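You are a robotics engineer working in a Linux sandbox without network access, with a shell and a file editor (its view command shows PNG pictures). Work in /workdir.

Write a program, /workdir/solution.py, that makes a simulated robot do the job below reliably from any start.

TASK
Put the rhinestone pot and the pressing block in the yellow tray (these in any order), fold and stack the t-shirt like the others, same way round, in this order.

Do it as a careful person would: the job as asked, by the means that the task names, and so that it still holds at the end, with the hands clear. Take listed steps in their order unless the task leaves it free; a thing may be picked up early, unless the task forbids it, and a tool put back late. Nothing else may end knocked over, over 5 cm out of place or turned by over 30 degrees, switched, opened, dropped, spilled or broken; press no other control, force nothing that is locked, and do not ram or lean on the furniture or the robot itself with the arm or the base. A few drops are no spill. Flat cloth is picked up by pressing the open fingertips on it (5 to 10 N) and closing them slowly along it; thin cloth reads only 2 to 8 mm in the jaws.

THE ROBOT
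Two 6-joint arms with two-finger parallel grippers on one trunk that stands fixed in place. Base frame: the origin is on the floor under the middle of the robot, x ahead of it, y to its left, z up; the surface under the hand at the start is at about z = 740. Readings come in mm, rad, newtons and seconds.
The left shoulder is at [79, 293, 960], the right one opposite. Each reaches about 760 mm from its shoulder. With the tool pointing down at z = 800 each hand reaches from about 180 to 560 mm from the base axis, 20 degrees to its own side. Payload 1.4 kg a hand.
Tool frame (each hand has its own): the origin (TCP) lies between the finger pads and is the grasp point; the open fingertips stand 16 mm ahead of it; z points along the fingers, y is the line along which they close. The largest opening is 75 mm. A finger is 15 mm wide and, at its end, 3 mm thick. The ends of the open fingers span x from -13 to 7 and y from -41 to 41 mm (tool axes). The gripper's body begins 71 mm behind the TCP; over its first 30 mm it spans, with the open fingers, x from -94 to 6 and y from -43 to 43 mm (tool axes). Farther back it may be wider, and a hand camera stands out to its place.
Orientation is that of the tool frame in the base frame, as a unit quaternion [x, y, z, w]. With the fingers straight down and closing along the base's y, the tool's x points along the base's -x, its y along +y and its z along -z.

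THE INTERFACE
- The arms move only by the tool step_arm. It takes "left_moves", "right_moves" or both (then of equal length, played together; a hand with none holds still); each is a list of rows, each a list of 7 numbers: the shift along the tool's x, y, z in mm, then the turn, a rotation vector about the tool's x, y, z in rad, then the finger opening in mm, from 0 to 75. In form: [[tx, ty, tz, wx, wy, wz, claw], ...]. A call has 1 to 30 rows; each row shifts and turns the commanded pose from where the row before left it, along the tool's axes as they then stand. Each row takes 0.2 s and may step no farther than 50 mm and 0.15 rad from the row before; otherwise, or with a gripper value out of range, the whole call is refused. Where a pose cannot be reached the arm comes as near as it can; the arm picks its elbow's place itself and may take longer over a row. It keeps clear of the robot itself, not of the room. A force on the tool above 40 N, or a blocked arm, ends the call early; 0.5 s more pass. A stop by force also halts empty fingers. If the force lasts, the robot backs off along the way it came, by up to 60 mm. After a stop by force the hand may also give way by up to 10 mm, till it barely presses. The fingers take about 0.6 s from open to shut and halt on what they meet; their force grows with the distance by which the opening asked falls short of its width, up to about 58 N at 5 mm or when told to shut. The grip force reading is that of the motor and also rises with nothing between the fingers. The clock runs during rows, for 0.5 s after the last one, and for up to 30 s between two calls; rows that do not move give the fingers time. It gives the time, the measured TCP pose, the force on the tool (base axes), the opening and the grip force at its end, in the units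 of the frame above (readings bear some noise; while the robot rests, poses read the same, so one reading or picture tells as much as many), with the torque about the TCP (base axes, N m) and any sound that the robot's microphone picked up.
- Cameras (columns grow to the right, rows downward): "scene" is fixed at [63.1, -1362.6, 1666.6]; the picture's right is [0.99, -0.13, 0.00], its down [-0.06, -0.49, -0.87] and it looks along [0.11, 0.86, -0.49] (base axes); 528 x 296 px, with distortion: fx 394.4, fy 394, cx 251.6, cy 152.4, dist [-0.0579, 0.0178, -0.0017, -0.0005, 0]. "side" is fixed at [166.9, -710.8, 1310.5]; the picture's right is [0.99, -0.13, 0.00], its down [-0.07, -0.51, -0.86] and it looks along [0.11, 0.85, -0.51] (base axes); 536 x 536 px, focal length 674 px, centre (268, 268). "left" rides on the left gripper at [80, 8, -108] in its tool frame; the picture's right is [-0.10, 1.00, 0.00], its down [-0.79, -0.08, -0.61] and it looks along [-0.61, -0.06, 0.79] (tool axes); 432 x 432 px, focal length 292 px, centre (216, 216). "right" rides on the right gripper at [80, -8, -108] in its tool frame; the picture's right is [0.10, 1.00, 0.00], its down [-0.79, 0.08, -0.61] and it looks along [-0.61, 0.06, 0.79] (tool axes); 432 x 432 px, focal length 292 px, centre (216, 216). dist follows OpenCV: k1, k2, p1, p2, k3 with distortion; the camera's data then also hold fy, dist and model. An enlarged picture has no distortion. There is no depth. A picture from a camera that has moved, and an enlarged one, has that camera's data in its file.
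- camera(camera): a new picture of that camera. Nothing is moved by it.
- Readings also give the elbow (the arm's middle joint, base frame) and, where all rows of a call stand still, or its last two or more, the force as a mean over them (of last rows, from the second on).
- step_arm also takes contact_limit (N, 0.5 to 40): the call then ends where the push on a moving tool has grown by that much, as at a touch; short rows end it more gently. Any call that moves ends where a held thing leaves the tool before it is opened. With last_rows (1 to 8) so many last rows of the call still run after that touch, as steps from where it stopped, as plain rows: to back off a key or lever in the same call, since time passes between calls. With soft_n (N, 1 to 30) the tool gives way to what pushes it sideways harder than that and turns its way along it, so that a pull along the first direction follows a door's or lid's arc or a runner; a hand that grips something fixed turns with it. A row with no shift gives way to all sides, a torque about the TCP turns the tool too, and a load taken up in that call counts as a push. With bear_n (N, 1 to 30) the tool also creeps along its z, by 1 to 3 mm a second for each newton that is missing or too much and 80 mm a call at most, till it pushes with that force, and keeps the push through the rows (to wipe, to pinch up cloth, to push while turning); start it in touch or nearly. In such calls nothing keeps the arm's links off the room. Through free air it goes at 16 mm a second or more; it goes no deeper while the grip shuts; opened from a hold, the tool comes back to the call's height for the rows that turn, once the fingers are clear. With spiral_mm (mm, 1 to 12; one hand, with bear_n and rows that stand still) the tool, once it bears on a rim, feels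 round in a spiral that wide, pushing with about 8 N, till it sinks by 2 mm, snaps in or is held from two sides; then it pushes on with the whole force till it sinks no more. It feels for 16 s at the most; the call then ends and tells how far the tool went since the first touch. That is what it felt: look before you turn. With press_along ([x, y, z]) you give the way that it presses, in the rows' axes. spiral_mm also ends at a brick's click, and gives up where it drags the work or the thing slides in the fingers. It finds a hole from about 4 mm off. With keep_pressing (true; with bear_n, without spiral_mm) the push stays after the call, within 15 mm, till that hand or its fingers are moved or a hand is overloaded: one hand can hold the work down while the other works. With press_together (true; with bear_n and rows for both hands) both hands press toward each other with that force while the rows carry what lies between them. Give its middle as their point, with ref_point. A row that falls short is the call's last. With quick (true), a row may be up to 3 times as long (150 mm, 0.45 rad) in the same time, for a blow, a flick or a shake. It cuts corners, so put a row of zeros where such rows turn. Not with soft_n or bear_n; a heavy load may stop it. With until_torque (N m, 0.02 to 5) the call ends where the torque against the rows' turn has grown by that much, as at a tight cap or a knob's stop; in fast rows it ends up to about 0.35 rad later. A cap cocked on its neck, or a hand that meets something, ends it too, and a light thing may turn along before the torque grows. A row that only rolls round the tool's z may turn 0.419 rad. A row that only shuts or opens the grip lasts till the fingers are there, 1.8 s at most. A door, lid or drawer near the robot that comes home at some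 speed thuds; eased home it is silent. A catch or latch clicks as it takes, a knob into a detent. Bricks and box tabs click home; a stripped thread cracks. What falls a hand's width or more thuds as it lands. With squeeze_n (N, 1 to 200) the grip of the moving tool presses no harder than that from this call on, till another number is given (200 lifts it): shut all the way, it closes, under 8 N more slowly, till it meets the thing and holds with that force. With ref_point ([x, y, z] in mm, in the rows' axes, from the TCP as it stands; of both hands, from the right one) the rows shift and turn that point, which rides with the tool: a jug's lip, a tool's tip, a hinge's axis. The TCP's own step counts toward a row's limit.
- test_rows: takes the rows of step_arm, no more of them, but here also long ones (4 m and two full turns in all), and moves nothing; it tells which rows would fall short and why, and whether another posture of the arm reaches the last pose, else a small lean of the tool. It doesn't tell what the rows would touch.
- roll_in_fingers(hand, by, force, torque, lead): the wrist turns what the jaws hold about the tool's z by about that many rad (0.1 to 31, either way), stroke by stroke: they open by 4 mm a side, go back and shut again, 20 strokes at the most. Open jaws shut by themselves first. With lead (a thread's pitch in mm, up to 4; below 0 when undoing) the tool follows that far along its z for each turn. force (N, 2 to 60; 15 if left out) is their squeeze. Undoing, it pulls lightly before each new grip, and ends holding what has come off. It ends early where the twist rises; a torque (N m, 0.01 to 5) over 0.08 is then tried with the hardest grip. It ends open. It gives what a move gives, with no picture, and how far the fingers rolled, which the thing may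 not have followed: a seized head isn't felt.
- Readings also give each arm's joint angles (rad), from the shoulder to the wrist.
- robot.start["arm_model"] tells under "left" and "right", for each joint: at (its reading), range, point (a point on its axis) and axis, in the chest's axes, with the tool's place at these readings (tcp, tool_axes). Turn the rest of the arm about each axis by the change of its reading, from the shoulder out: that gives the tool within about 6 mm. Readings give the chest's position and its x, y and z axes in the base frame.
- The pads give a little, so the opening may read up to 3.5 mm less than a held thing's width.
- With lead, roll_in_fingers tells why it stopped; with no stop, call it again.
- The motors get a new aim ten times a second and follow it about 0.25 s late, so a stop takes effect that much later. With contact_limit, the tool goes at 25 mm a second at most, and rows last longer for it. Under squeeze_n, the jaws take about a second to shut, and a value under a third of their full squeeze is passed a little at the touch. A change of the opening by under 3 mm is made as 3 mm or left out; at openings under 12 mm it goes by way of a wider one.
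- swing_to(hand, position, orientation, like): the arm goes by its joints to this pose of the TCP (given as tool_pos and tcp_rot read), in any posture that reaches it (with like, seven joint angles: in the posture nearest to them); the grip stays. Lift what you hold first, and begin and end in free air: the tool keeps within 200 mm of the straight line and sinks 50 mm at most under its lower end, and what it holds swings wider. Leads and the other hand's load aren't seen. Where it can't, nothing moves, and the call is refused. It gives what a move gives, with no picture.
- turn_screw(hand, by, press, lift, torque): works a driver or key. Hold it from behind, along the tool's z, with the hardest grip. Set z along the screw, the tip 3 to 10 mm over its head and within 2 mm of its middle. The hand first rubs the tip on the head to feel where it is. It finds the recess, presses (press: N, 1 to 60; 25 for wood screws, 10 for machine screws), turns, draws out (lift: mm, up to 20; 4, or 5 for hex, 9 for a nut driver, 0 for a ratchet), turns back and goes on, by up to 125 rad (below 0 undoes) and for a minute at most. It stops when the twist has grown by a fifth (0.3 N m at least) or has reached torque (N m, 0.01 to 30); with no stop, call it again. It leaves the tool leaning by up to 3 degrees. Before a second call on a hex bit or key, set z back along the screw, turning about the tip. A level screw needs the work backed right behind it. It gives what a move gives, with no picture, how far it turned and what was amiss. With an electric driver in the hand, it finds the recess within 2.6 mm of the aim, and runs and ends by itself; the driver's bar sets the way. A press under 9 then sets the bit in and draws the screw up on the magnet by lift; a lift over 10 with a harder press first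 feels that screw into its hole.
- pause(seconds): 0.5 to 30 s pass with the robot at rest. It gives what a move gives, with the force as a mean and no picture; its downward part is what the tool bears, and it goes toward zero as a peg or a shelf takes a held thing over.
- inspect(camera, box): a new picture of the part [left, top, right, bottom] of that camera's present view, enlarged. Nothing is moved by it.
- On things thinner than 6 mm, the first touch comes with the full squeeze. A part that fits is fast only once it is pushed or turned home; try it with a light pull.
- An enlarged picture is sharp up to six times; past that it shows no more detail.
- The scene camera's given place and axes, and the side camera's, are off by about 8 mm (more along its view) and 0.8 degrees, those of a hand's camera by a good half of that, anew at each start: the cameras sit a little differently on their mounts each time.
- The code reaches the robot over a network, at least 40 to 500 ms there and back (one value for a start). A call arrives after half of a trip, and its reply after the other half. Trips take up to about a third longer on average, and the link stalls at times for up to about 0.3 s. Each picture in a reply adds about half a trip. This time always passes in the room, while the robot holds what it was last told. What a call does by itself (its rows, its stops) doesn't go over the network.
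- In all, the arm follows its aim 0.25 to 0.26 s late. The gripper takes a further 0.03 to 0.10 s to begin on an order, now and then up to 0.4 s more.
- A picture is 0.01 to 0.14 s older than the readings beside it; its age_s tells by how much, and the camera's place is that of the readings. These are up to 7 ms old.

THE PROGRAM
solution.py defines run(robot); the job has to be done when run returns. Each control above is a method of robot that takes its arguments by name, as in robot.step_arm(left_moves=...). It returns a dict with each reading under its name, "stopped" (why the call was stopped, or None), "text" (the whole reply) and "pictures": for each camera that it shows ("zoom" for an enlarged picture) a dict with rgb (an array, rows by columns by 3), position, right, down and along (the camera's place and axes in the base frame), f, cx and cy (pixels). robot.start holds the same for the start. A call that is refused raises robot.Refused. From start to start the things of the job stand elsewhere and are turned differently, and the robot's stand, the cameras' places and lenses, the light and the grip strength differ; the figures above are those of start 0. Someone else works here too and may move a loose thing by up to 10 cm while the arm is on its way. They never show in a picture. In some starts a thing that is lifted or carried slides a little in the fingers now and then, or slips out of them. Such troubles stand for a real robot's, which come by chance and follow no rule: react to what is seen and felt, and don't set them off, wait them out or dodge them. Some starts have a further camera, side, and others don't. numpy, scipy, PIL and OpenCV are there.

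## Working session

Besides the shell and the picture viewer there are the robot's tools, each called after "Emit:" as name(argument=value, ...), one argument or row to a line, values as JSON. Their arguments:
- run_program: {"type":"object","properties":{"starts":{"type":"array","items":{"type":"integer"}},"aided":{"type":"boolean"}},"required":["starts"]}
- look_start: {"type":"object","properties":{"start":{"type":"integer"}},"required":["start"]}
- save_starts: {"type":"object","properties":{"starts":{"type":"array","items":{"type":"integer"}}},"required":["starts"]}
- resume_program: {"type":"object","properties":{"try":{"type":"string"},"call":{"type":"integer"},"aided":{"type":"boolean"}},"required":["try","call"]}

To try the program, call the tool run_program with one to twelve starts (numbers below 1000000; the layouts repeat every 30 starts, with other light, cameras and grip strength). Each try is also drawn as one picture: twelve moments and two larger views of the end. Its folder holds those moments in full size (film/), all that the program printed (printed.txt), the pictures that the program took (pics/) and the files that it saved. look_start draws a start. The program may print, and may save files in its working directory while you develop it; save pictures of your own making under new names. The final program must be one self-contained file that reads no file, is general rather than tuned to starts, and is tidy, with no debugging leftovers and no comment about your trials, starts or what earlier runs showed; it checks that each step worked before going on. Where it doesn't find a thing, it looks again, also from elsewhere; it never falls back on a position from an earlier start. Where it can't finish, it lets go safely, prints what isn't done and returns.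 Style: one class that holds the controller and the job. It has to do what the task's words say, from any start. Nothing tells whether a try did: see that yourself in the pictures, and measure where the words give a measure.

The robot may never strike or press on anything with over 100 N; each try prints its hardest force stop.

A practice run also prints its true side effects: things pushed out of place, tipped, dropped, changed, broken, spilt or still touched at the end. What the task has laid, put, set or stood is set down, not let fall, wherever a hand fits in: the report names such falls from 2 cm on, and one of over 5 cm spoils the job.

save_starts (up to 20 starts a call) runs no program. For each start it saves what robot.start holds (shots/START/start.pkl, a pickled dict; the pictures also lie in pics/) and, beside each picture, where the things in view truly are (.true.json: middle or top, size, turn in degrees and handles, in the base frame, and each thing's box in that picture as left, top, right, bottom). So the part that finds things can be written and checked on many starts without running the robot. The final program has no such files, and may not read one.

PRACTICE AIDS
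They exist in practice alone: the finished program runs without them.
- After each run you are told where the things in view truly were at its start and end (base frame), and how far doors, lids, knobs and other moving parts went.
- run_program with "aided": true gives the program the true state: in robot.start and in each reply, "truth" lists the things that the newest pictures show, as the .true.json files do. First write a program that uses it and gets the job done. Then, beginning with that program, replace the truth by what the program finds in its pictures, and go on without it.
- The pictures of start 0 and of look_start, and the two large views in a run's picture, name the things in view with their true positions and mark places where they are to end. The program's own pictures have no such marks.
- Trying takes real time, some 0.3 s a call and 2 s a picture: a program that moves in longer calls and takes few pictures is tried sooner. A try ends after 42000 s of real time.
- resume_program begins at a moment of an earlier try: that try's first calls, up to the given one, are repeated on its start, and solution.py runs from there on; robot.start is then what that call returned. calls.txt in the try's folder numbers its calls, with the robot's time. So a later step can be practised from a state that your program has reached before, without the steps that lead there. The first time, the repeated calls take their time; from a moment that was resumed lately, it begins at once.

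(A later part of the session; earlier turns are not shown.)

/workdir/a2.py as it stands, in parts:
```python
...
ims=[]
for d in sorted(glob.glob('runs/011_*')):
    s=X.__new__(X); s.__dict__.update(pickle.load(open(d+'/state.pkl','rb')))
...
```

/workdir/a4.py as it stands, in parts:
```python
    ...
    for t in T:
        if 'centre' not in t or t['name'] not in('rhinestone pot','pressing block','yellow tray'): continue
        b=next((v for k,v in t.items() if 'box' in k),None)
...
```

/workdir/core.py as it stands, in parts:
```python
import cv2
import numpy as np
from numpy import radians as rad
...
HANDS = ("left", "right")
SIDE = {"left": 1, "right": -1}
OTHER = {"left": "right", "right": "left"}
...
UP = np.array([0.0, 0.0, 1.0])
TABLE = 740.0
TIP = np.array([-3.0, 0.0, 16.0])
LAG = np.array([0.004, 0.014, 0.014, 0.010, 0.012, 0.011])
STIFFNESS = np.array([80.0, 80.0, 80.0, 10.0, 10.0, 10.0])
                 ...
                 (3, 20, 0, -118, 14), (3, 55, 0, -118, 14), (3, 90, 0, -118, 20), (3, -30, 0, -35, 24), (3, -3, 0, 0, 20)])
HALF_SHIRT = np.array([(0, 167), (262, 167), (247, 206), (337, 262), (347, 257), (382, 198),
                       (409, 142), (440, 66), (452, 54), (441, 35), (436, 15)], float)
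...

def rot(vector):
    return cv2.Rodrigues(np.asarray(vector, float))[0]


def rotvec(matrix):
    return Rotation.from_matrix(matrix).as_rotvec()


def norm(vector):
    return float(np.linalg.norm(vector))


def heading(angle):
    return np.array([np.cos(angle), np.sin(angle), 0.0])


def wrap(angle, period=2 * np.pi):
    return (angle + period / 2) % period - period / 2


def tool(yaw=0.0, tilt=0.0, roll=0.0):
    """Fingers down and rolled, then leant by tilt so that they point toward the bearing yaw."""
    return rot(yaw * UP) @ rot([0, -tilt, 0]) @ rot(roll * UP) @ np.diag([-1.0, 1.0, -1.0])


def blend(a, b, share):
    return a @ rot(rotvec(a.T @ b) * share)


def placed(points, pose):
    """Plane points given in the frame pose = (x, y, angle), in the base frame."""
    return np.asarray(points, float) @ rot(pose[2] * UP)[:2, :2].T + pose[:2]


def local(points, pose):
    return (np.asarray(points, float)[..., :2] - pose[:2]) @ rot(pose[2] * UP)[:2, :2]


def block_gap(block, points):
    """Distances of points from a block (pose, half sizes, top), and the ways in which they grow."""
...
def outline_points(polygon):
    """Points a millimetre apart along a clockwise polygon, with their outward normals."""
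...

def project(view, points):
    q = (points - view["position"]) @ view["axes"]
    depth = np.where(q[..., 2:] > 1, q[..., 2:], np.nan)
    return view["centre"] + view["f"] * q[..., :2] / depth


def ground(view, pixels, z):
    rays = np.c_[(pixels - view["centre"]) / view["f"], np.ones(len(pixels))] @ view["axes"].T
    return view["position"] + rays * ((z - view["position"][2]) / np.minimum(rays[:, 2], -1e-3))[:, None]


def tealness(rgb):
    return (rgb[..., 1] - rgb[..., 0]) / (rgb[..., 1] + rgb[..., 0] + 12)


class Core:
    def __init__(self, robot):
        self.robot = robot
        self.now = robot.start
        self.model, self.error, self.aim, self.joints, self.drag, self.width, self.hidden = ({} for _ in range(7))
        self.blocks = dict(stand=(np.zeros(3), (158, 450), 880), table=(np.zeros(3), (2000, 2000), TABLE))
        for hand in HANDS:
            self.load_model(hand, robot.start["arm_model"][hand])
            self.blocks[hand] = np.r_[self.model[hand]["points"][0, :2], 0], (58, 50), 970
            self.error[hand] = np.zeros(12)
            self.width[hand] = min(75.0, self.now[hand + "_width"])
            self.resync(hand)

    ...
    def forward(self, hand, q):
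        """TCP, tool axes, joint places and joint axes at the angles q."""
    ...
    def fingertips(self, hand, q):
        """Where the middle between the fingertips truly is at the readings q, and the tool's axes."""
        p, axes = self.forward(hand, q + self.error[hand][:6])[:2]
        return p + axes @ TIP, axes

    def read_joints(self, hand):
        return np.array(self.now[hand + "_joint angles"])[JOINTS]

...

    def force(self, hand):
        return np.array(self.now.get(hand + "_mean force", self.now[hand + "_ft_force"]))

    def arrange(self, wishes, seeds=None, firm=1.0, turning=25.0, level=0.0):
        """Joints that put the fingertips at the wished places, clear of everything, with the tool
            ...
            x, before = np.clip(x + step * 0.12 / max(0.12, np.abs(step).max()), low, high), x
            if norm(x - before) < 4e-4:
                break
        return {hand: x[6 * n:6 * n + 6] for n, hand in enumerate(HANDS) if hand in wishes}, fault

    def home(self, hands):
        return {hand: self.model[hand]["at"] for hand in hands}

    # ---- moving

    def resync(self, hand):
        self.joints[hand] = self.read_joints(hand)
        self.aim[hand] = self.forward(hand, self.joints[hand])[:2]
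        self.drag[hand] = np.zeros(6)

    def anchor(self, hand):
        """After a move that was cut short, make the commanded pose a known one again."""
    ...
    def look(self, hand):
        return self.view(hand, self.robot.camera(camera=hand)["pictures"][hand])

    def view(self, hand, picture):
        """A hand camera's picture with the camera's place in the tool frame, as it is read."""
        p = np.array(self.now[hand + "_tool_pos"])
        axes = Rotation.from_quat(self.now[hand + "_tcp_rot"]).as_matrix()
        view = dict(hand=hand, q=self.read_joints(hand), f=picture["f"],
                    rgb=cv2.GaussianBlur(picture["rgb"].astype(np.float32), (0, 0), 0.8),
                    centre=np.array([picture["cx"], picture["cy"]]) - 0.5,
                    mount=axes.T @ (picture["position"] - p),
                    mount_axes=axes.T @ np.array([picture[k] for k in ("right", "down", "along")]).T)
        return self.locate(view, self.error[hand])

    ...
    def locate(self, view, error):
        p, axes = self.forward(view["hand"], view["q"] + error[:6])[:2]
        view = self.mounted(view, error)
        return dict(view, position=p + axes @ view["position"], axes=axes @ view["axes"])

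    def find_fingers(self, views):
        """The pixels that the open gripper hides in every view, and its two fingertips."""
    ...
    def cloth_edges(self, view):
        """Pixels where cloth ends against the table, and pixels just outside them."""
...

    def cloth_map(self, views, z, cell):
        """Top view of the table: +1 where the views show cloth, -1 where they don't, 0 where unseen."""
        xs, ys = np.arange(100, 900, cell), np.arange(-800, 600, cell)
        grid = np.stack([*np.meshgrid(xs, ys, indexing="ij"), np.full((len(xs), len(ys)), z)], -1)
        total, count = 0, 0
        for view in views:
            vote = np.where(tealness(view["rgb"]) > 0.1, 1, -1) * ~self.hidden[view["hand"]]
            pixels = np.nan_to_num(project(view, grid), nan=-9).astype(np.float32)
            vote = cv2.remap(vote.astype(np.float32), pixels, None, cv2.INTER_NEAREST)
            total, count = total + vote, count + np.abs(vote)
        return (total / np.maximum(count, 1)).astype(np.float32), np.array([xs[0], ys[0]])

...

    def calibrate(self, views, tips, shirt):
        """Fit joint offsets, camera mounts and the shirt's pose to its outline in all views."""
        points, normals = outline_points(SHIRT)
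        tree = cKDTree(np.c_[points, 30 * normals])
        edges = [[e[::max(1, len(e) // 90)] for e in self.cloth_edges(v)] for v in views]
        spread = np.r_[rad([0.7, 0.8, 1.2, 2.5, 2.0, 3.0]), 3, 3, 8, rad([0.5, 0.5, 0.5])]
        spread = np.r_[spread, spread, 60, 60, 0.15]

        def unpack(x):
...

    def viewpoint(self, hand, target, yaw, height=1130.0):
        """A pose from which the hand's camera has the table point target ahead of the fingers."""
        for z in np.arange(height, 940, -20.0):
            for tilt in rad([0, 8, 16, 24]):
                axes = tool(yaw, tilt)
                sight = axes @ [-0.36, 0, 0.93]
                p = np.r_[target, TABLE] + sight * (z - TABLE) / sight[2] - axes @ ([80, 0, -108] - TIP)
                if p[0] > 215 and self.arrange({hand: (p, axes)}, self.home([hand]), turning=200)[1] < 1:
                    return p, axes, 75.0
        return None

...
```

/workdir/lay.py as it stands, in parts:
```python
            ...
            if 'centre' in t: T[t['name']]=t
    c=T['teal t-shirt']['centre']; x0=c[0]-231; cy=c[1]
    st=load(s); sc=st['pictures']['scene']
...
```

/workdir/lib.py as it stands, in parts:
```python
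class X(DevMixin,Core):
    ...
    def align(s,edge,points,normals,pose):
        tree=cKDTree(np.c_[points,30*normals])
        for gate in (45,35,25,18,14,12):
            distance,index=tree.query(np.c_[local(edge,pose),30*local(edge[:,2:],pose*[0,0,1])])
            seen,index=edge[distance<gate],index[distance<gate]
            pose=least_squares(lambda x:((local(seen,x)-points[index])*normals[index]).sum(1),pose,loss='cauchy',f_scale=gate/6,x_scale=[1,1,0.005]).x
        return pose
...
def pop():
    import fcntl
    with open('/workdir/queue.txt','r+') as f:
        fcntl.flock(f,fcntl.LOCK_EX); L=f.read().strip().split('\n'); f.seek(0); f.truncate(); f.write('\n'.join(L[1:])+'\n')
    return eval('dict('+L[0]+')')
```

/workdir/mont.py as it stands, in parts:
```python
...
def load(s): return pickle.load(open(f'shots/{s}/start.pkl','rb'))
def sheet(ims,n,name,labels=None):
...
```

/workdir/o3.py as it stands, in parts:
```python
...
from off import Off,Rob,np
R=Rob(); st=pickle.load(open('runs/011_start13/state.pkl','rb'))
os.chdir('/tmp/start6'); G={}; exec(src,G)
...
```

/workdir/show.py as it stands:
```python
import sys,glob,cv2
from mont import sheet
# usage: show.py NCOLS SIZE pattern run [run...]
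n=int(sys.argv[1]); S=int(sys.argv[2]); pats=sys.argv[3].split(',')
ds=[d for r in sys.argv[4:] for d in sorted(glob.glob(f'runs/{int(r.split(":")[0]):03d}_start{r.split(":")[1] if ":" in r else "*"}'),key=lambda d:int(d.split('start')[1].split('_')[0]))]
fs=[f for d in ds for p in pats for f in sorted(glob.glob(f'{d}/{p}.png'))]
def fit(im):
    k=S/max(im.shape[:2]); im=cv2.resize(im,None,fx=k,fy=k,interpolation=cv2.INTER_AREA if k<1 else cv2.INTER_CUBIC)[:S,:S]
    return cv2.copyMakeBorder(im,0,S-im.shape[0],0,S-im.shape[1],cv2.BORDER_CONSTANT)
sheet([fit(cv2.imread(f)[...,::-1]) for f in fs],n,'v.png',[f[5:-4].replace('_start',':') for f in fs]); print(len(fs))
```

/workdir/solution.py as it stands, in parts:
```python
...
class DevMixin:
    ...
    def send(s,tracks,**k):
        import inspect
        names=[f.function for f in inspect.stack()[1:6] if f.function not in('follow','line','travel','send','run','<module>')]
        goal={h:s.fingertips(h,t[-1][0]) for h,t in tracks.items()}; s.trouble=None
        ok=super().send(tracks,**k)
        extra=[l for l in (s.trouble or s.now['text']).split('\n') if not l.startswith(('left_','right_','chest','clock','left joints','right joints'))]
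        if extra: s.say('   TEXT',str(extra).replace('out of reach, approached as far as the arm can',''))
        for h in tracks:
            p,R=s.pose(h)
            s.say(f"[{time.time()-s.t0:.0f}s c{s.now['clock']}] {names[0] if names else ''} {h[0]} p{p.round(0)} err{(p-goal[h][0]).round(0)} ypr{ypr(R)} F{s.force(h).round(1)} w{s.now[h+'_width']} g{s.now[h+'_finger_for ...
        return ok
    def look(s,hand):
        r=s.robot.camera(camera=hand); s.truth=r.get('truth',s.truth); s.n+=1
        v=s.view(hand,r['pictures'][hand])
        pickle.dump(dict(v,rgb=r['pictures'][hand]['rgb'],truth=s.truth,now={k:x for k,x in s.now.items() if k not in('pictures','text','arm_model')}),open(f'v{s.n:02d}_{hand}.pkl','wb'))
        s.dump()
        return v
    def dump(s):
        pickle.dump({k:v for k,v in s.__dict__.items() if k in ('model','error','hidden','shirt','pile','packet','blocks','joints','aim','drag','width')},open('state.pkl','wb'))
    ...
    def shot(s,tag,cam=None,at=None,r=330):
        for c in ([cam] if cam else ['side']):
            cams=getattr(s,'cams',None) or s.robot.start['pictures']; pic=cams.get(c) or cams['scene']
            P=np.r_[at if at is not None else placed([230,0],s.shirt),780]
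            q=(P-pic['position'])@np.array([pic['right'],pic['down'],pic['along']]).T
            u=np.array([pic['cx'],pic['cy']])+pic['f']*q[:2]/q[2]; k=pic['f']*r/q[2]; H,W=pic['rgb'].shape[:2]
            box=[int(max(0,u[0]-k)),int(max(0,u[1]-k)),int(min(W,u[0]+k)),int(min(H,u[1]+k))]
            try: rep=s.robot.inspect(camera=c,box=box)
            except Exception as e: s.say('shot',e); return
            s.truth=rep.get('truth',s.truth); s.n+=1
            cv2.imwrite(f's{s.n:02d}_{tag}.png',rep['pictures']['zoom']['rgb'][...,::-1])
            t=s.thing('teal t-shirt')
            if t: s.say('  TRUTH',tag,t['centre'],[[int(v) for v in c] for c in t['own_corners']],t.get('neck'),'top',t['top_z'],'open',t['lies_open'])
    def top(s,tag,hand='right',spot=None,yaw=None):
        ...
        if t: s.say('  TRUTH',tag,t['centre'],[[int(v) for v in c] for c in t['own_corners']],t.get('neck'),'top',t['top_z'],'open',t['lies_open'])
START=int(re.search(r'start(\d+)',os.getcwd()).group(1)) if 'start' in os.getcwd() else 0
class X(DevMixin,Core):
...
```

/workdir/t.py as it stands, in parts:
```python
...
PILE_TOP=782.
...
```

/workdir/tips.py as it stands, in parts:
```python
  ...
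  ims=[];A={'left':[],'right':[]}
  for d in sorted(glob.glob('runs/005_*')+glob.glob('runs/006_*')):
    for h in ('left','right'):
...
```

View /workdir/v.png

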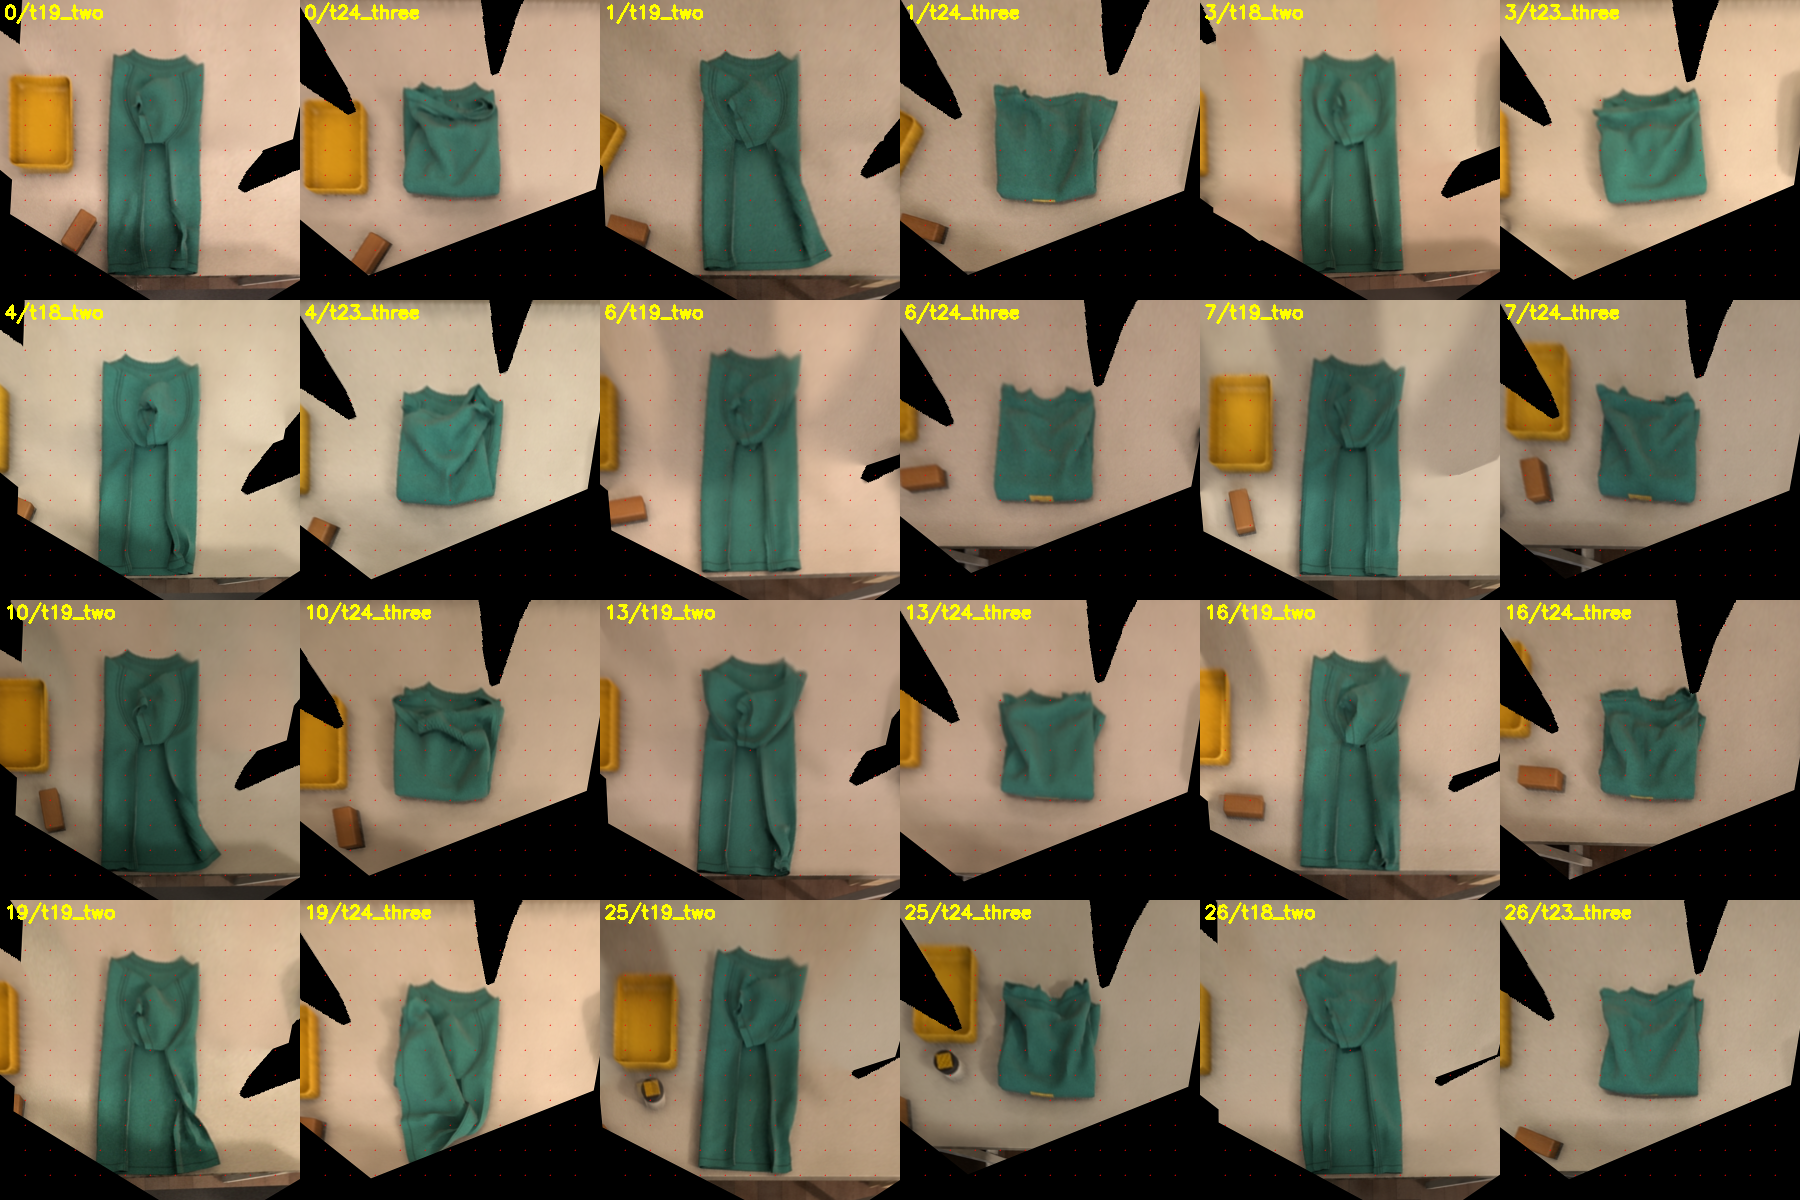

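```bash
cd /workdir && cat mont.py | head -40; cat > b1.py <<'E'
import glob,pickle,cv2,numpy as np
from core import *
from mont import sheet
ims=[];names=[]
for d in sorted(glob.glob('runs/005_*')+glob.glob('runs/011_*')):
    st=pickle.load(open(d+'/state.pkl','rb')) if glob.glob(d+'/state.pkl') else None
    best={}
    for f in sorted(glob.glob(d+'/v*_left.pkl')):
        v=pickle.load(open(f,'rb'))
        if 'position' not in v or 'axes' not in v: continue
        for t in v['truth']:
            if t['name'] in('rhinestone pot','pressing block') and 'centre' in t:
                P=np.array(t['centre'],float); u=project(v,P); dist=norm(P-v['position'])
                if (u>35).all() and (u<397).all() and dist<best.get(t['name'],(1e9,))[0]: best[t['name']]=dist,f,u,v
    for n,(dist,f,u,v) in best.items():
        k=int(292*70/dist); im=cv2.getRectSubPix(v['rgb'],(2*k,2*k),tuple(map(float,u)))
        ims.append(cv2.resize(im,(160,160),interpolation=cv2.INTER_CUBIC)); names.append(f[5:-9].replace('_start',':')+' %d'%dist)
print(len(ims)); sheet(ims[:40],10,'v.png',names[:40])
E
python b1.py
```

```text
import pickle,cv2,numpy as np,sys
def load(s): return pickle.load(open(f'shots/{s}/start.pkl','rb'))
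def sheet(ims,n,name,labels=None):
    h=max(i.shape[0] for i in ims); w=max(i.shape[1] for i in ims)
    R=(len(ims)+n-1)//n
    out=np.zeros((R*h,n*w,3),np.uint8)
    for k,i in enumerate(ims):
        i=np.ascontiguousarray(i).copy()
        if labels is not None: cv2.putText(i,str(labels[k]),(4,18),0,0.6,(255,255,0),2)
        out[k//n*h:k//n*h+i.shape[0],k%n*w:k%n*w+i.shape[1]]=i
    cv2.imwrite(name,out[...,::-1])
17
```

View /workdir/v.png

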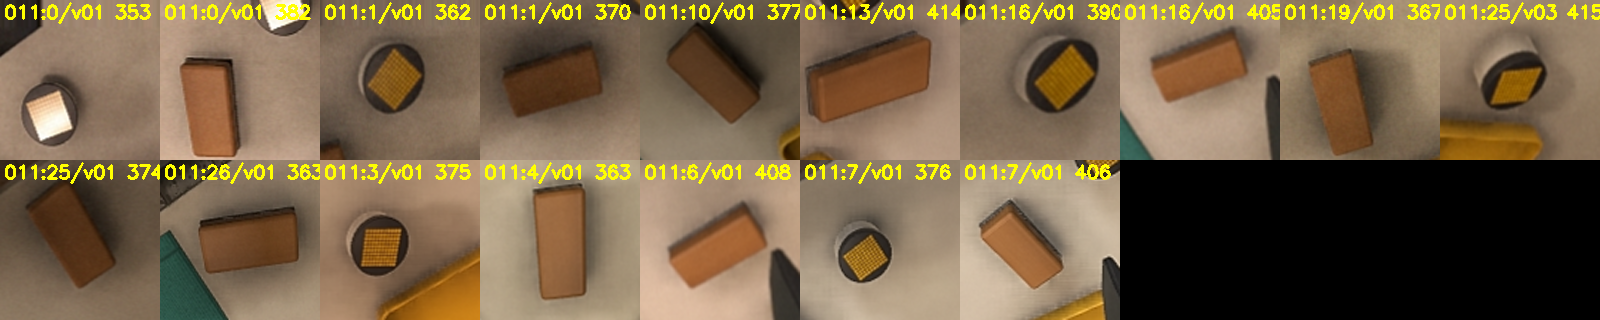

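```bash
cd /workdir && for s in 0 1 3 4 6 7 10 13 16 19 25 26; do echo "== $s"; grep -E "pinch" runs/011_start$s/log.txt | awk 'NR%8==5||NR%8==6||NR%8==7||NR%8==0' | sed -E 's/^\[[^]]*\] pinch //; s/err\[[^]]*\] //' | awk 'NR==6||NR==8||NR==2||NR==4' | tr '\n' '|' | tr -s ' ' ; echo; grep -m3 "mat" runs/011_start$s/log.txt | sed -n 2p | tr -d "'" | sed 's/array//g' | tr -s ' '; done
```

```text
== 0
r p[257 -10 745] ypr[ 0 -9 0] F[-0.3 0 7.5] w40.0 g0.1 |r p[257 -12 746] ypr[ 0 -9 0] F[-0.9 -1.4 7.3] w3.0 g58.1 |r p[ 510 -261 745] ypr[ 0 24 0] F[-1.1 -0.2 7.6] w40.0 g0.1 |r p[ 512 -258 745] ypr[ 0 24 0] F[-0.8 0.3 7.3] w1.8 g58.5 |
 mat {left: ([ 68., -139.]), right: ([ 317., -223.])} now {right: ([ 319., -240.]), left: ([ 69., -156.])}
== 1
r p[295 82 743] ypr[-1 0 -1] F[0.8 1 7.6] w40.0 g0.0 |r p[293 75 742] ypr[-1 0 -2] F[1 0 9.8] w4.6 g14.9 |r p[ 562 -273 745] ypr[ 0 23 -1] F[-1.2 -0.7 7.9] w39.7 g0.2 |r p[ 564 -269 745] ypr[ 0 24 0] F[-0.6 0.1 8.1] w1.9 g53.5 |
 mat {left: ([ 29., -144.]), right: ([ 318., -224.])} now {right: ([ 320., -241.]), left: ([ 32., -157.])}
== 3
r p[253 146 748] ypr[ 2 -10 -1] F[-1 -2.5 7.5] w39.9 g0.3 |r p[252 143 748] ypr[ 2 -11 -1] F[ 0.3 -0.4 8.4] w4.5 g12.2 |r p[ 533 -225 746] ypr[ 3 24 1] F[-2.1 -1.2 8.3] w39.6 g0.0 |r p[ 537 -222 747] ypr[ 3 25 2] F[-1.1 0.1 9.4] w1.8 g58.0 |
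 mat {left: ([ 54., -133.]), right: ([ 317., -223.])} now {right: ([ 321., -240.]), left: ([ 54., -148.])}
== 4
r p[260 137 746] ypr[ 0 -8 0] F[1 1 8.2] w40.0 g0.1 |r p[258 134 746] ypr[ 0 -9 -1] F[-0.7 -2.3 7.2] w3.0 g52.0 |r p[ 529 -244 747] ypr[ 2 24 1] F[-0.2 -0.6 8.5] w39.8 g0.1 |r p[ 532 -240 747] ypr[ 2 24 1] F[-0.6 0.1 8.9] w1.4 g52.4 |
 mat {left: ([ 58., -142.]), right: ([ 319., -224.])} now {right: ([ 321., -240.]), left: ([ 58., -159.])}
== 6
r p[345 90 747] ypr[0 0 0] F[1.7 1.5 9.2] w40.0 g0.1 |r p[344 86 747] ypr[ 0 0 -1] F[ 0.1 -0.4 9.8] w5.0 g10.3 |r p[ 635 -267 747] ypr[ 1 25 1] F[-2.7 -0.9 5 ] w39.8 g0.1 |r p[ 636 -264 748] ypr[ 1 25 1] F[-2.3 0.2 5.4] w2.2 g51.2 |
 mat {left: ([ 37., -144.]), right: ([ 324., -221.])} now {right: ([ 325., -239.]), left: ([ 37., -160.])}
== 7
r p[346 -16 744] ypr[ 0 0 -1] F[0.2 0.8 7.7] w39.9 g0.0 |r p[345 -22 744] ypr[ 0 0 -2] F[-0.1 -0.2 9.2] w3.1 g50.7 |r p[ 617 -273 746] ypr[-1 23 -1] F[-0.6 0.1 7.7] w39.9 g0.1 |r p[ 618 -270 745] ypr[-1 24 -1] F[-1.6 -0.2 7.3] w2.4 g7.4 |
 mat {left: ([ 37., -142.]), right: ([ 317., -225.])} now {right: ([ 318., -242.]), left: ([ 37., -158.])}
== 10
r p[262 37 746] ypr[ 0 -8 0] F[-0.6 -0.8 7.5] w40.0 g0.0 |r p[260 35 746] ypr[ 0 -8 0] F[-0.3 -1.7 7.6] w4.4 g13.3 |r p[ 521 -265 748] ypr[-1 24 0] F[-1.7 -0.5 9.7] w39.2 g0.0 |r p[ 525 -261 748] ypr[-1 25 0] F[-1.2 0.4 8.5] w1.9 g57.4 |
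 mat {left: ([ 52., -143.]), right: ([ 320., -222.])} now {right: ([ 323., -239.]), left: ([ 55., -160.])}
== 13
r p[293 86 746] ypr[0 0 0] F[0.7 0.2 9 ] w40.0 g0.0 |r p[291 81 746] ypr[-1 0 -2] F[0.8 0.1 9.9] w4.5 g12.4 |r p[ 562 -273 745] ypr[-1 23 -1] F[ 0 -1.2 7.6] w39.8 g0.0 |r p[ 565 -271 746] ypr[-1 24 0] F[-0.1 -0.3 7.1] w1.5 g59.7 |
 mat {left: ([ 27., -140.]), right: ([ 316., -223.])} now {right: ([ 319., -241.]), left: ([ 32., -158.])}
== 16
r p[355 82 745] ypr[-1 0 0] F[ 2.4 2.6 11.1] w40.0 g0.0 |r p[354 76 745] ypr[-1 0 -1] F[0.5 0 9.6] w4.3 g14.5 |r p[ 634 -256 747] ypr[ 3 26 1] F[-3.9 -1.1 5.6] w40.0 g0.0 |r p[ 635 -252 747] ypr[ 3 26 1] F[-2.8 -0.3 5.5] w1.8 g53.1 |
 mat {left: ([ 40., -141.]), right: ([ 322., -224.])} now {right: ([ 323., -241.]), left: ([ 39., -159.])}
== 19
r p[258 89 749] ypr[ 1 -9 0] F[-0.7 -2.3 8 ] w40.0 g0.1 |r p[256 86 748] ypr[ 1 -9 -1] F[ 0 -1.3 8.6] w4.3 g18.0 |r p[ 525 -260 749] ypr[ 3 24 1] F[-1.2 -0.4 4.6] w39.7 g0.1 |r p[ 525 -258 748] ypr[ 3 24 2] F[-0.4 0.2 4.8] w1.6 g57.8 |
 mat {left: ([ 46., -114.]), right: ([ 320., -222.])} now {right: ([ 319., -240.]), left: ([ 52., -134.])}
== 25
r p[336 -17 741] ypr[-1 -1 -1] F[-0.7 1.1 9.2] w40.0 g0.1 |r p[336 -22 741] ypr[-1 -1 -2] F[-0.6 -0.8 7.4] w4.5 g17.2 |r p[ 605 -262 742] ypr[-2 23 -1] F[-0.1 -0.3 6.4] w40.0 g0.1 |r p[ 605 -260 742] ypr[-2 23 -1] F[-0.1 -0 6.9] w1.9 g54.2 |
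 mat {left: ([ 34., -137.]), right: ([ 316., -222.])} now {right: ([ 317., -240.]), left: ([ 36., -154.])}
== 26
r p[293 133 742] ypr[ 1 0 -1] F[-0.9 1.1 5.6] w40.0 g0.0 |r p[292 129 742] ypr[ 1 0 -2] F[-0.2 -0.1 7.6] w2.8 g59.6 |r p[ 586 -241 744] ypr[ 3 23 1] F[-0.6 -0.7 7.9] w40.0 g0.0 |r p[ 587 -238 744] ypr[ 2 24 1] F[-0.8 -0.2 7.4] w1.9 g59.7 |
 mat {left: ([ 35., -143.]), right: ([ 317., -224.])} now {right: ([ 319., -241.]), left: ([ 34., -158.])}
```

```bash
cd /workdir && for s in 0 1 3 4 6 7 10 13 16 19 25 26; do echo -n "$s: "; grep -E "pinch l" runs/011_start$s/log.txt | sed -E 's/^\[[^]]*\] pinch //' | awk 'NR==7||NR==8' | tr '\n' '|' | tr -s ' ' ; echo; done; python show.py 6 300 's*drag,t*_one' 11:1 11:10 11:19; cat runs/011_start1/log.txt | grep -n -E "side l" | sed -n 8,14p | cut -c1-140
```

```text
0: l p[ 265 -178 743] err[ 2 -2 0] ypr[11 -6 -2] F[ 0.9 -1.2 5.9] w40.0 g0.0 |l p[ 262 -175 743] err[-1 1 -0] ypr[11 -7 -2] F[ 1.4 -0.5 8.6] w2.5 g58.0 |
1: l p[ 279 -191 748] err[ 0 -6 6] ypr[18 0 -3] F[ 1.8 -1.8 10.3] w39.8 g0.0 |l p[ 276 -186 747] err[-3 -0 5] ypr[18 0 -2] F[-1.6 3.1 6.6] w0.5 g1.7 |
3: l p[ 265 -152 751] err[-7 4 8] ypr[ 4 -5 0] F[-1.4 2.9 9.4] w39.9 g0.1 |l p[ 264 -147 751] err[-8 9 8] ypr[ 4 -6 1] F[-0.2 0.8 9.9] w4.8 g12.4 |
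4: l p[ 268 -171 748] err[ 0 -4 5] ypr[ 6 -5 -2] F[0.2 1.7 5.5] w40.0 g0.0 |l p[ 266 -168 748] err[-1 -2 5] ypr[ 6 -6 -1] F[-0.7 1.5 6.4] w4.2 g8.3 |
6: l p[ 345 -196 754] err[-0 -7 8] ypr[-6 22 -4] F[-0.3 -1.8 10.1] w39.8 g0.2 |l p[ 346 -192 753] err[ 2 -3 7] ypr[-6 22 -3] F[-0.5 1.2 7.2] w1.8 g51.1 |
7: l p[ 337 -184 746] err[ 1 -5 1] ypr[-4 17 -2] F[-0.7 0.3 5.2] w39.9 g0.0 |l p[ 339 -181 746] err[ 2 -1 1] ypr[-4 17 -1] F[-0.3 0.3 5.6] w1.8 g51.2 |
10: l p[ 259 -180 748] err[-0 -5 5] ypr[11 -8 -3] F[ 1.2 -1.1 9.2] w39.6 g0.2 |l p[ 258 -177 748] err[-1 -3 5] ypr[11 -8 -3] F[0.2 0.6 7.7] w0.0 g44.1 |
13: l p[ 280 -187 748] err[-2 -2 6] ypr[16 1 -2] F[-1.6 1.9 6.4] w40.0 g0.1 |l p[ 278 -186 748] err[-3 -1 6] ypr[16 1 -2] F[ 0.4 -0.3 9.1] w2.0 g59.6 |
16: l p[ 347 -186 753] err[ 3 -4 8] ypr[-3 19 -3] F[ 0 -0.9 10.5] w40.0 g0.6 |l p[ 347 -184 753] err[ 4 -2 8] ypr[-3 20 -2] F[-0.2 1 8.1] w1.8 g52.9 |
19: l p[ 251 -165 747] err[-19 22 5] ypr[18 -5 0] F[0.1 0.6 1.7] w39.7 g0.0 |l p[ 252 -166 746] err[ 1 -1 -1] ypr[18 -9 0] F[ 0.2 -0.1 4.6] w3.7 g19.3 |
25: l p[ 326 -169 748] err[-1 -0 4] ypr[-2 11 -1] F[-0.9 1.6 5.5] w40.0 g0.1 |l p[ 327 -166 748] err[1 3 4] ypr[-2 12 0] F[-0.6 1.3 6.4] w3.8 g20.4 |
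26: l p[ 300 -175 752] err[ 0 -6 9] ypr[ 4 6 -1] F[0.3 0 8.8] w40.0 g0.1 |l p[ 299 -169 751] err[-1 -1 8] ypr[4 6 0] F[-0.6 1.2 8 ] w1.9 g60.1 |
6
67:[630s c104.9] side l p[ 270 -176  753] err[ -6   6 -11] ypr[18 -1  0] F[ 1.9 -2.4 -0.6] w0.2 g0.0 
69:[683s c108.2] side l p[274 -96 756] err[-2  1  3] ypr[ 20  -1 -31] F[-0.8  0   0.2] w0.2 g0.0 
71:[704s c109.4] side l p[273 -96 756] err[-2  0  3] ypr[ 20  -1 -31] F[-0.6  1.1 -0.2] w30.2 g0.1 
73:[734s c111.3] side l p[274 -75 835] err[-2 -1 -2] ypr[ 20  -1 -31] F[-1   1.1 -0.6] w30.2 g0.2 
74:[738s c116.2] side l p[265 348 943] err[ 5 -2 -2] ypr[1 1 0] F[1  0.2 0.4] w74.9 g0.0 
```

```bash
cd /workdir && grep -n -B3 -A4 -m2 -E "TEXT|FAULT" runs/011_start19/log.txt | cut -c1-230 | head -40; grep -c -E "TEXT" runs/011_start*/log.txt | tr '\n' ' '; grep -h -E "TEXT" runs/011_start*/log.txt | cut -c1-150 | sed -E 's/[0-9.]+/N/g' | sort | uniq -c | sort -rn | head; python - <<'E'
import pickle
p=pickle.load(open('/workdir/piles.pkl','rb')); print(type(p), p if len(str(p))<2500 else str(p)[:2500])
E
```

```text
43-[520s c71.8] side r p[258  35 756] err[-0  1  3] ypr[  3 -11  28] F[-0.8 -1.1  2.3] w30.1 g0.0 
44-[540s c73.3] side l p[507 -55 841] err[ 5 -5  2] ypr[15 22  0] F[ 1.2 -1.9  0.5] w29.4 g0.1 
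45-[540s c73.3] side r p[265  17 837] err[-0  2 -0] ypr[ 5 -4 26] F[0.6 0.9 0.2] w30.1 g0.0 
46:   FAULT way 10
47-   REFUSED it found no way there; nothing moved
48:   TEXT ['stops so far: 1, the hardest at 51 N', 'stopped in row 7 (left hand): the force on the tool passed its limit at 51 N (the readings are from after the stop) (hand on the other arm); the commanded pose is now the measur
49-[548s c77.0] side l p[568 -42 951] err[ 308 -392    6] ypr[ 27  37 -14] F[-1.4  0.3  1 ] w75.0 g0.1 
50-[548s c77.0] side r p[332  -7 893] err[ 72 443 -52] ypr[35  3 36] F[-0.8  1.6 -1.5] w74.7 g0.0 
51-   TEXT ['stops so far: 1, the hardest at 51 N']
52-[550s c80.6] scan r p[ 264 -448  942] err[ 4  2 -3] ypr[-1  1  0] F[-0.2  0.2 -0.2] w74.7 g0.1 
runs/011_start0/log.txt:0 runs/011_start1/log.txt:0 runs/011_start10/log.txt:0 runs/011_start13/log.txt:0 runs/011_start16/log.txt:0 runs/011_start19/log.txt:50 runs/011_start25/log.txt:0 runs/011_start26/log.txt:0 runs/011_start3/log.txt:0 runs/011_start4/log.txt:0 runs/011_start6/log.txt:0 runs/011_start7/log.txt:0      48    TEXT ['stops so far: N, the hardest at N N']
      1    TEXT ['stops so far: N, the hardest at N N', 'stopped in row N (left hand): the force on the tool passed its limit at N N (the readings are from 
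      1    TEXT ["left hand : row N (row N: the arm would meet the robot's body; short by N mm and N rad)", 'stops so far: N, the hardest at N N']
<class 'dict'> {3: (509.0, -414.0, -6.0), 10: (455.0, -500.0, 4.0), 25: (457.0, -516.0, -1.0), 19: (491.0, -462.0, 11.0), 7: (474.0, -576.0, 22.0), 16: (519.0, -469.0, -6.0), 6: (470.0, -454.0, 24.0), 0: (419.0, -584.0, 28.0), 21: (494.0, -537.0, -3.0), 5: (439.0, -488.0, -4.0), 26: (404.0, -428.0, 9.0), 13: (502.0, -451.0, -10.0), 1: (472.0, -455.0, -16.0), 4: (416.0, -431.0, -7.0), 2: (494.0, -527.0, -7.0), 12: (460.0, -515.0, -4.0), 20: (373.0, -548.0, 21.0), 9: (393.0, -489.0, 2.0), 14: (446.0, -502.0, 18.0)}
```

```bash
cd /workdir && mkdir -p old && cp core.py dev.py lib.py t.py old/ && python - <<'E'
src=open('core.py').read()
def cut(a,b): return src[src.index(a):src.index(b)]
head='''"""Puts the rhinestone pot and the pressing block in the tray, then folds the t-shirt and stacks it.

Both sides of the shirt are folded in and the hem is laid over the collar. The packet is spun round on
the table, hung from its fold and laid on the pile, which brings the collar to the top. That takes both
hands, so the pile is slid to where both reach and slid back afterwards.

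Lengths are in mm. A pose on the table is (x, y, angle); a shirt's angle points toward its collar.
"""
'''+cut('import cv2','HALF_SHIRT =').replace('TABLE = 740.0\n','TABLE = 740.0\nPILE_TOP = TABLE + 42\n')+'''

def mirrored(half):
    return np.vstack([half, np.array(half)[::-1] * [1, -1]]).astype(float)


def oblong(length, width):
    return mirrored([(-length / 2, width / 2), (length / 2, width / 2)])


SHIRT = mirrored([(0, 167), (262, 167), (247, 206), (337, 262), (347, 257), (382, 198), (409, 142), (440, 66),
                  (452, 54), (441, 35), (436, 15)])
FOLDED = mirrored([(-112, 84), (-40, 91), (95, 92), (103, 66), (113, 54), (103, 35), (98, 15)])
LID = 21 * np.c_[np.cos(rad(np.arange(0, 360, 15))), np.sin(rad(np.arange(0, 360, 15)))]
# What is looked for: its colour, its outline and holes from above, their height, and the angles to try.
LOOKS = dict(shirt=("teal", [SHIRT], 3, np.arange(-30, 31, 5)), pile=("teal", [FOLDED], 30, np.arange(-60, 61, 5)),
             tray=("yellow", [oblong(170, 110)], 16, np.arange(-90, 90, 3)),
             pot=("dark", [LID, oblong(26, 26)], 31, np.arange(0, 90, 15)),
             block=("brown", [oblong(75, 36)], 18, np.arange(-90, 90, 5)))
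# What goes in the tray: half length and half width, and its place along the tray.
LOOSE = dict(pot=(np.array([21.0, 21.0]), 46), block=(np.array([37.5, 18.0]), -28))
TRAY = np.array([85.0, 55.0])
# How far from the shirt's middle the side folds run, at the hem and at the shoulder.
CREASE = np.array([91.0, 86.0])


'''+cut('def rot(vector)','class Core:')
kin=cut('class Core:','    # ---- moving').replace('class Core:','class Job:')
open('p1.py','w').write(head+kin)
E
cat > p2.py <<'E'
    # ---- moving

    def resync(self, hand):
        self.joints[hand] = self.read_joints(hand)
        self.aim[hand] = self.forward(hand, self.joints[hand])[:2]
        self.drag[hand] = np.zeros(6)

    def anchor(self, hand):
        """After a move that was cut short, make the commanded pose a known one again."""
        self.resync(hand)
        with suppress(self.robot.Refused):
            self.now = self.robot.swing_to(hand=hand, position=list(self.now[hand + "_tool_pos"]),
                                           orientation=list(self.now[hand + "_tcp_rot"]),
                                           like=list(self.now[hand + "_joint angles"]))

    def send(self, tracks, **options):
        """Play (joints, opening, push) samples, with joint friction and give fed forward; False if stopped."""
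        poses = {}
        for hand, track in tracks.items():
            poses[hand] = [(*self.aim[hand], self.width[hand])]
            for q, width, push in track:
                self.drag[hand] = np.clip(self.drag[hand] + (q - self.joints[hand]) / 0.006, -1, 1)
                self.joints[hand] = q
                p, axes, points, spins = self.forward(hand, q)
                torque = np.cross(spins, p + axes @ TIP - points) @ (-push * UP) / 1000
                aim = q + LAG * self.drag[hand] + torque / STIFFNESS
                limits = self.model[hand]["limits"] + [-0.04, 0.04]
                poses[hand].append((*self.forward(hand, np.clip(aim, *limits.T))[:2], width))
            self.aim[hand], self.width[hand] = poses[hand][-1][:2], poses[hand][-1][2]
        rows = {hand: [] for hand in tracks}
        for i in range(len(next(iter(tracks.values())))):
            legs = {hand: (path[i], path[i + 1]) for hand, path in poses.items()}
            parts = 1 + int(max(max(norm(b[0] - a[0]) / 49, norm(rotvec(a[1].T @ b[1])) / 0.147)
                                for a, b in legs.values()))
            for hand, (a, b) in legs.items():
                turn = rotvec(a[1].T @ b[1]) / parts
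                for k in range(parts):
                    shift = (a[1] @ rot(turn * k)).T @ (b[0] - a[0]) / parts
                    rows[hand].append([float(x) for x in (*shift, *turn, np.clip(b[2], 0, 75))])
        for first in range(0, len(next(iter(rows.values()))), 30):
            self.now = self.robot.step_arm(**{hand + "_moves": rows[hand][first:first + 30] for hand in rows}, **options)
            stopped = self.now["stopped"]
            if stopped or "short by" in self.now["text"]:
                self.note("TROUBLE", self.now["text"])  # dev
                for hand in rows:
                    self.anchor(hand)
                return not stopped
        return True

    def follow(self, paths, level=0.0, **options):
        """Run along (fingertip place, axes, opening, push) samples, one per row."""
        tracks, q = {hand: [] for hand in paths}, None
        for samples in zip(*paths.values()):
            wishes = dict(zip(paths, samples))
            q, fault = self.arrange(wishes, q, level=level)
            if fault > 5: self.note("FAULT", round(fault), [w[0].round() for w in wishes.values()])  # dev
            for hand, wish in wishes.items():
                tracks[hand].append((q[hand], *wish[2:]))
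        return self.send(tracks, **options)

    def line(self, targets, step=30.0, rows=1, rest=0, push=(0.0, 0.0), **options):
        """Straight lines to (fingertip place, axes, opening); None keeps a part as it is."""
        ends = {}
        for hand, target in targets.items():
            start = (*self.goal(hand), self.width[hand])
            end = [a if b is None else b for a, b in zip(start, target)]
            ends[hand] = start, end
            rows = max(rows, int(norm(end[0] - start[0]) / step) + 1, int(norm(rotvec(start[1].T @ end[1])) / 0.11) + 1)
        shares = np.r_[np.arange(1, rows + 1) / rows, np.ones(rest)]
        return self.follow({
            hand: [(a[0] + (b[0] - a[0]) * t, blend(a[1], b[1], t), a[2] + (b[2] - a[2]) * t,
                    push[0] + (push[1] - push[0]) * t) for t in shares] for hand, (a, b) in ends.items()}, **options)

    def shift(self, hands, by, back=0.0, **options):
        """Move the hands by a vector, and back along their fingers."""
        return self.line({hand: (self.goal(hand)[0] + by - back * self.goal(hand)[1][:, 2], None, None)
                          for hand in hands}, **options)

    def jaws(self, hands, opening, **options):
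        return self.line({hand: (None, None, opening) for hand in hands}, **options)

    def travel(self, targets, rest=2):
        """Move through free air by the joints, giving way where the arms would come too close."""
        wishes = {hand: (np.array(p, float), axes) for hand, (p, axes, _) in targets.items()}
        ends, fault = self.arrange(wishes, self.home(wishes))
        if fault > 5: self.note("FAULT goal", round(fault), [w[0].round() for w in wishes.values()])  # dev
        for _ in range(3):
            rows = 1 + int(max(max(np.abs(q - self.joints[hand]).max() / 0.12,
                                   norm(wishes[hand][0] - self.goal(hand)[0]) / 42) for hand, q in ends.items()))
            tracks, q = {hand: [] for hand in ends}, None
            for t in np.r_[np.arange(1, rows + 1) / rows, np.ones(rest)]:
                between = {hand: self.joints[hand] + (end - self.joints[hand]) * t for hand, end in ends.items()}
                q, fault = self.arrange({hand: self.fingertips(hand, between[hand]) for hand in ends}, q or between, 0.15)
                if fault > 10: self.note("FAULT way", round(fault))  # dev
                for hand, (_, _, opening) in targets.items():
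                    tracks[hand].append((q[hand] if t < 1 else ends[hand], opening, 0.0))
            if self.send(tracks):
                return
            self.shift(ends, 40 * UP)
        raise RuntimeError("an arm's way is blocked")

    def park(self, *hands):
        for hand in hands:
            place = np.array([260.0, 400.0 * SIDE[hand] - 50, 945.0])
            if norm(self.goal(hand)[0] - place) > 20:
                self.travel({hand: (place, tool(), 75.0)}, rest=0)

    # ---- seeing

    def look(self, hand):
        return self.view(hand, self.robot.camera(camera=hand)["pictures"][hand])

    def peek(self, hand, target, yaw=None, height=1130.0):
        """The views (one, or none if out of reach) that have the table point target ahead of the fingers."""
        self.park(OTHER[hand])
        if yaw is None:
            yaw = bearing(target[:2] - self.model[hand]["points"][0, :2]) / 2
        for z in np.arange(height, 940, -20.0):
            for tilt in rad([0, 8, 16, 24]):
                axes = tool(yaw, tilt)
                sight = axes @ [-0.36, 0, 0.93]
                p = np.r_[target[:2], TABLE] + sight * (z - TABLE) / sight[2] - axes @ ([80, 0, -108] - TIP)
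                if p[0] > 215 and self.arrange({hand: (p, axes)}, self.home([hand]), turning=200)[1] < 1:
                    self.travel({hand: (p, axes, 75.0)})
                    return [self.look(hand)]
        return []

E
python - <<'E'
src=open('/workdir/core.py').read()
def cut(a,b): return src[src.index(a):src.index(b)]
open('/workdir/p3.py','w').write(cut('    def view(self','    def cloth_map')+'''    def paint(self, view, colour):
        """+1 for the pixels of that colour, -1 for the others, 0 for those that can't tell."""
        rgb, seen = view["rgb"], ~self.hidden[view["hand"]]
        teal = tealness(rgb) > 0.1
        bare = rgb[seen & ~teal]
        table = np.median(bare[bare[:, 1] >= np.percentile(bare[:, 1], 30)], 0)
        r, g, b = np.moveaxis(rgb / table, -1, 0)
        warm, ruddy = r - b > 0.25 * r + 0.02, r - g > 0.38 * (r - b)
        masks = dict(teal=teal, yellow=warm & ~ruddy, brown=warm & ruddy, dark=(r < 0.5) & ~warm & ~teal)
        if colour == "yellow":
            seen = seen & ~masks["brown"] & ~masks["dark"]
        return (np.where(masks[colour], 1, -1) * seen).astype(np.float32)

    def match(self, views, name, near=None, radius=0.0):
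        """The pose at which the thing's outline best fits the views, and how well (1 at best)."""
        colour, polygons, height, angles = LOOKS[name]
        cell = 5.0 if colour == "teal" else 2.0
        xs, ys = np.arange(100, 900, cell), np.arange(-850, 700, cell)
        grid = np.stack([*np.meshgrid(xs, ys, indexing="ij"), np.full((len(xs), len(ys)), TABLE + height)], -1)
        total, count = np.zeros((2, len(xs), len(ys)), np.float32)
        for view in views:
            pixels = np.nan_to_num(project(view, grid), nan=-9).astype(np.float32)
            vote = cv2.remap(self.paint(view, colour), pixels, None, cv2.INTER_NEAREST)
            total, count = total + vote, count + np.abs(vote)
        seen = total / np.maximum(count, 1)
        middle = (polygons[0].min(0) + polygons[0].max(0)) / 2
        half = int(np.linalg.norm(polygons[0] - middle, axis=1).max() / cell) + 8
        best = (-np.inf, None)
        for angle in rad(angles):
            shape = np.zeros((2 * half + 1,) * 2, np.uint8)
            corners = [placed(polygon - middle, np.array([0, 0, angle])) / cell + half for polygon in polygons]
            cv2.fillPoly(shape, [np.round(c[:, ::-1] * 16).astype(np.int32) for c in corners], 1, shift=4)
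            around = cv2.dilate(shape, np.ones((9, 9))) - shape
            kernel = (shape / shape.sum() - around / around.sum()) / 2
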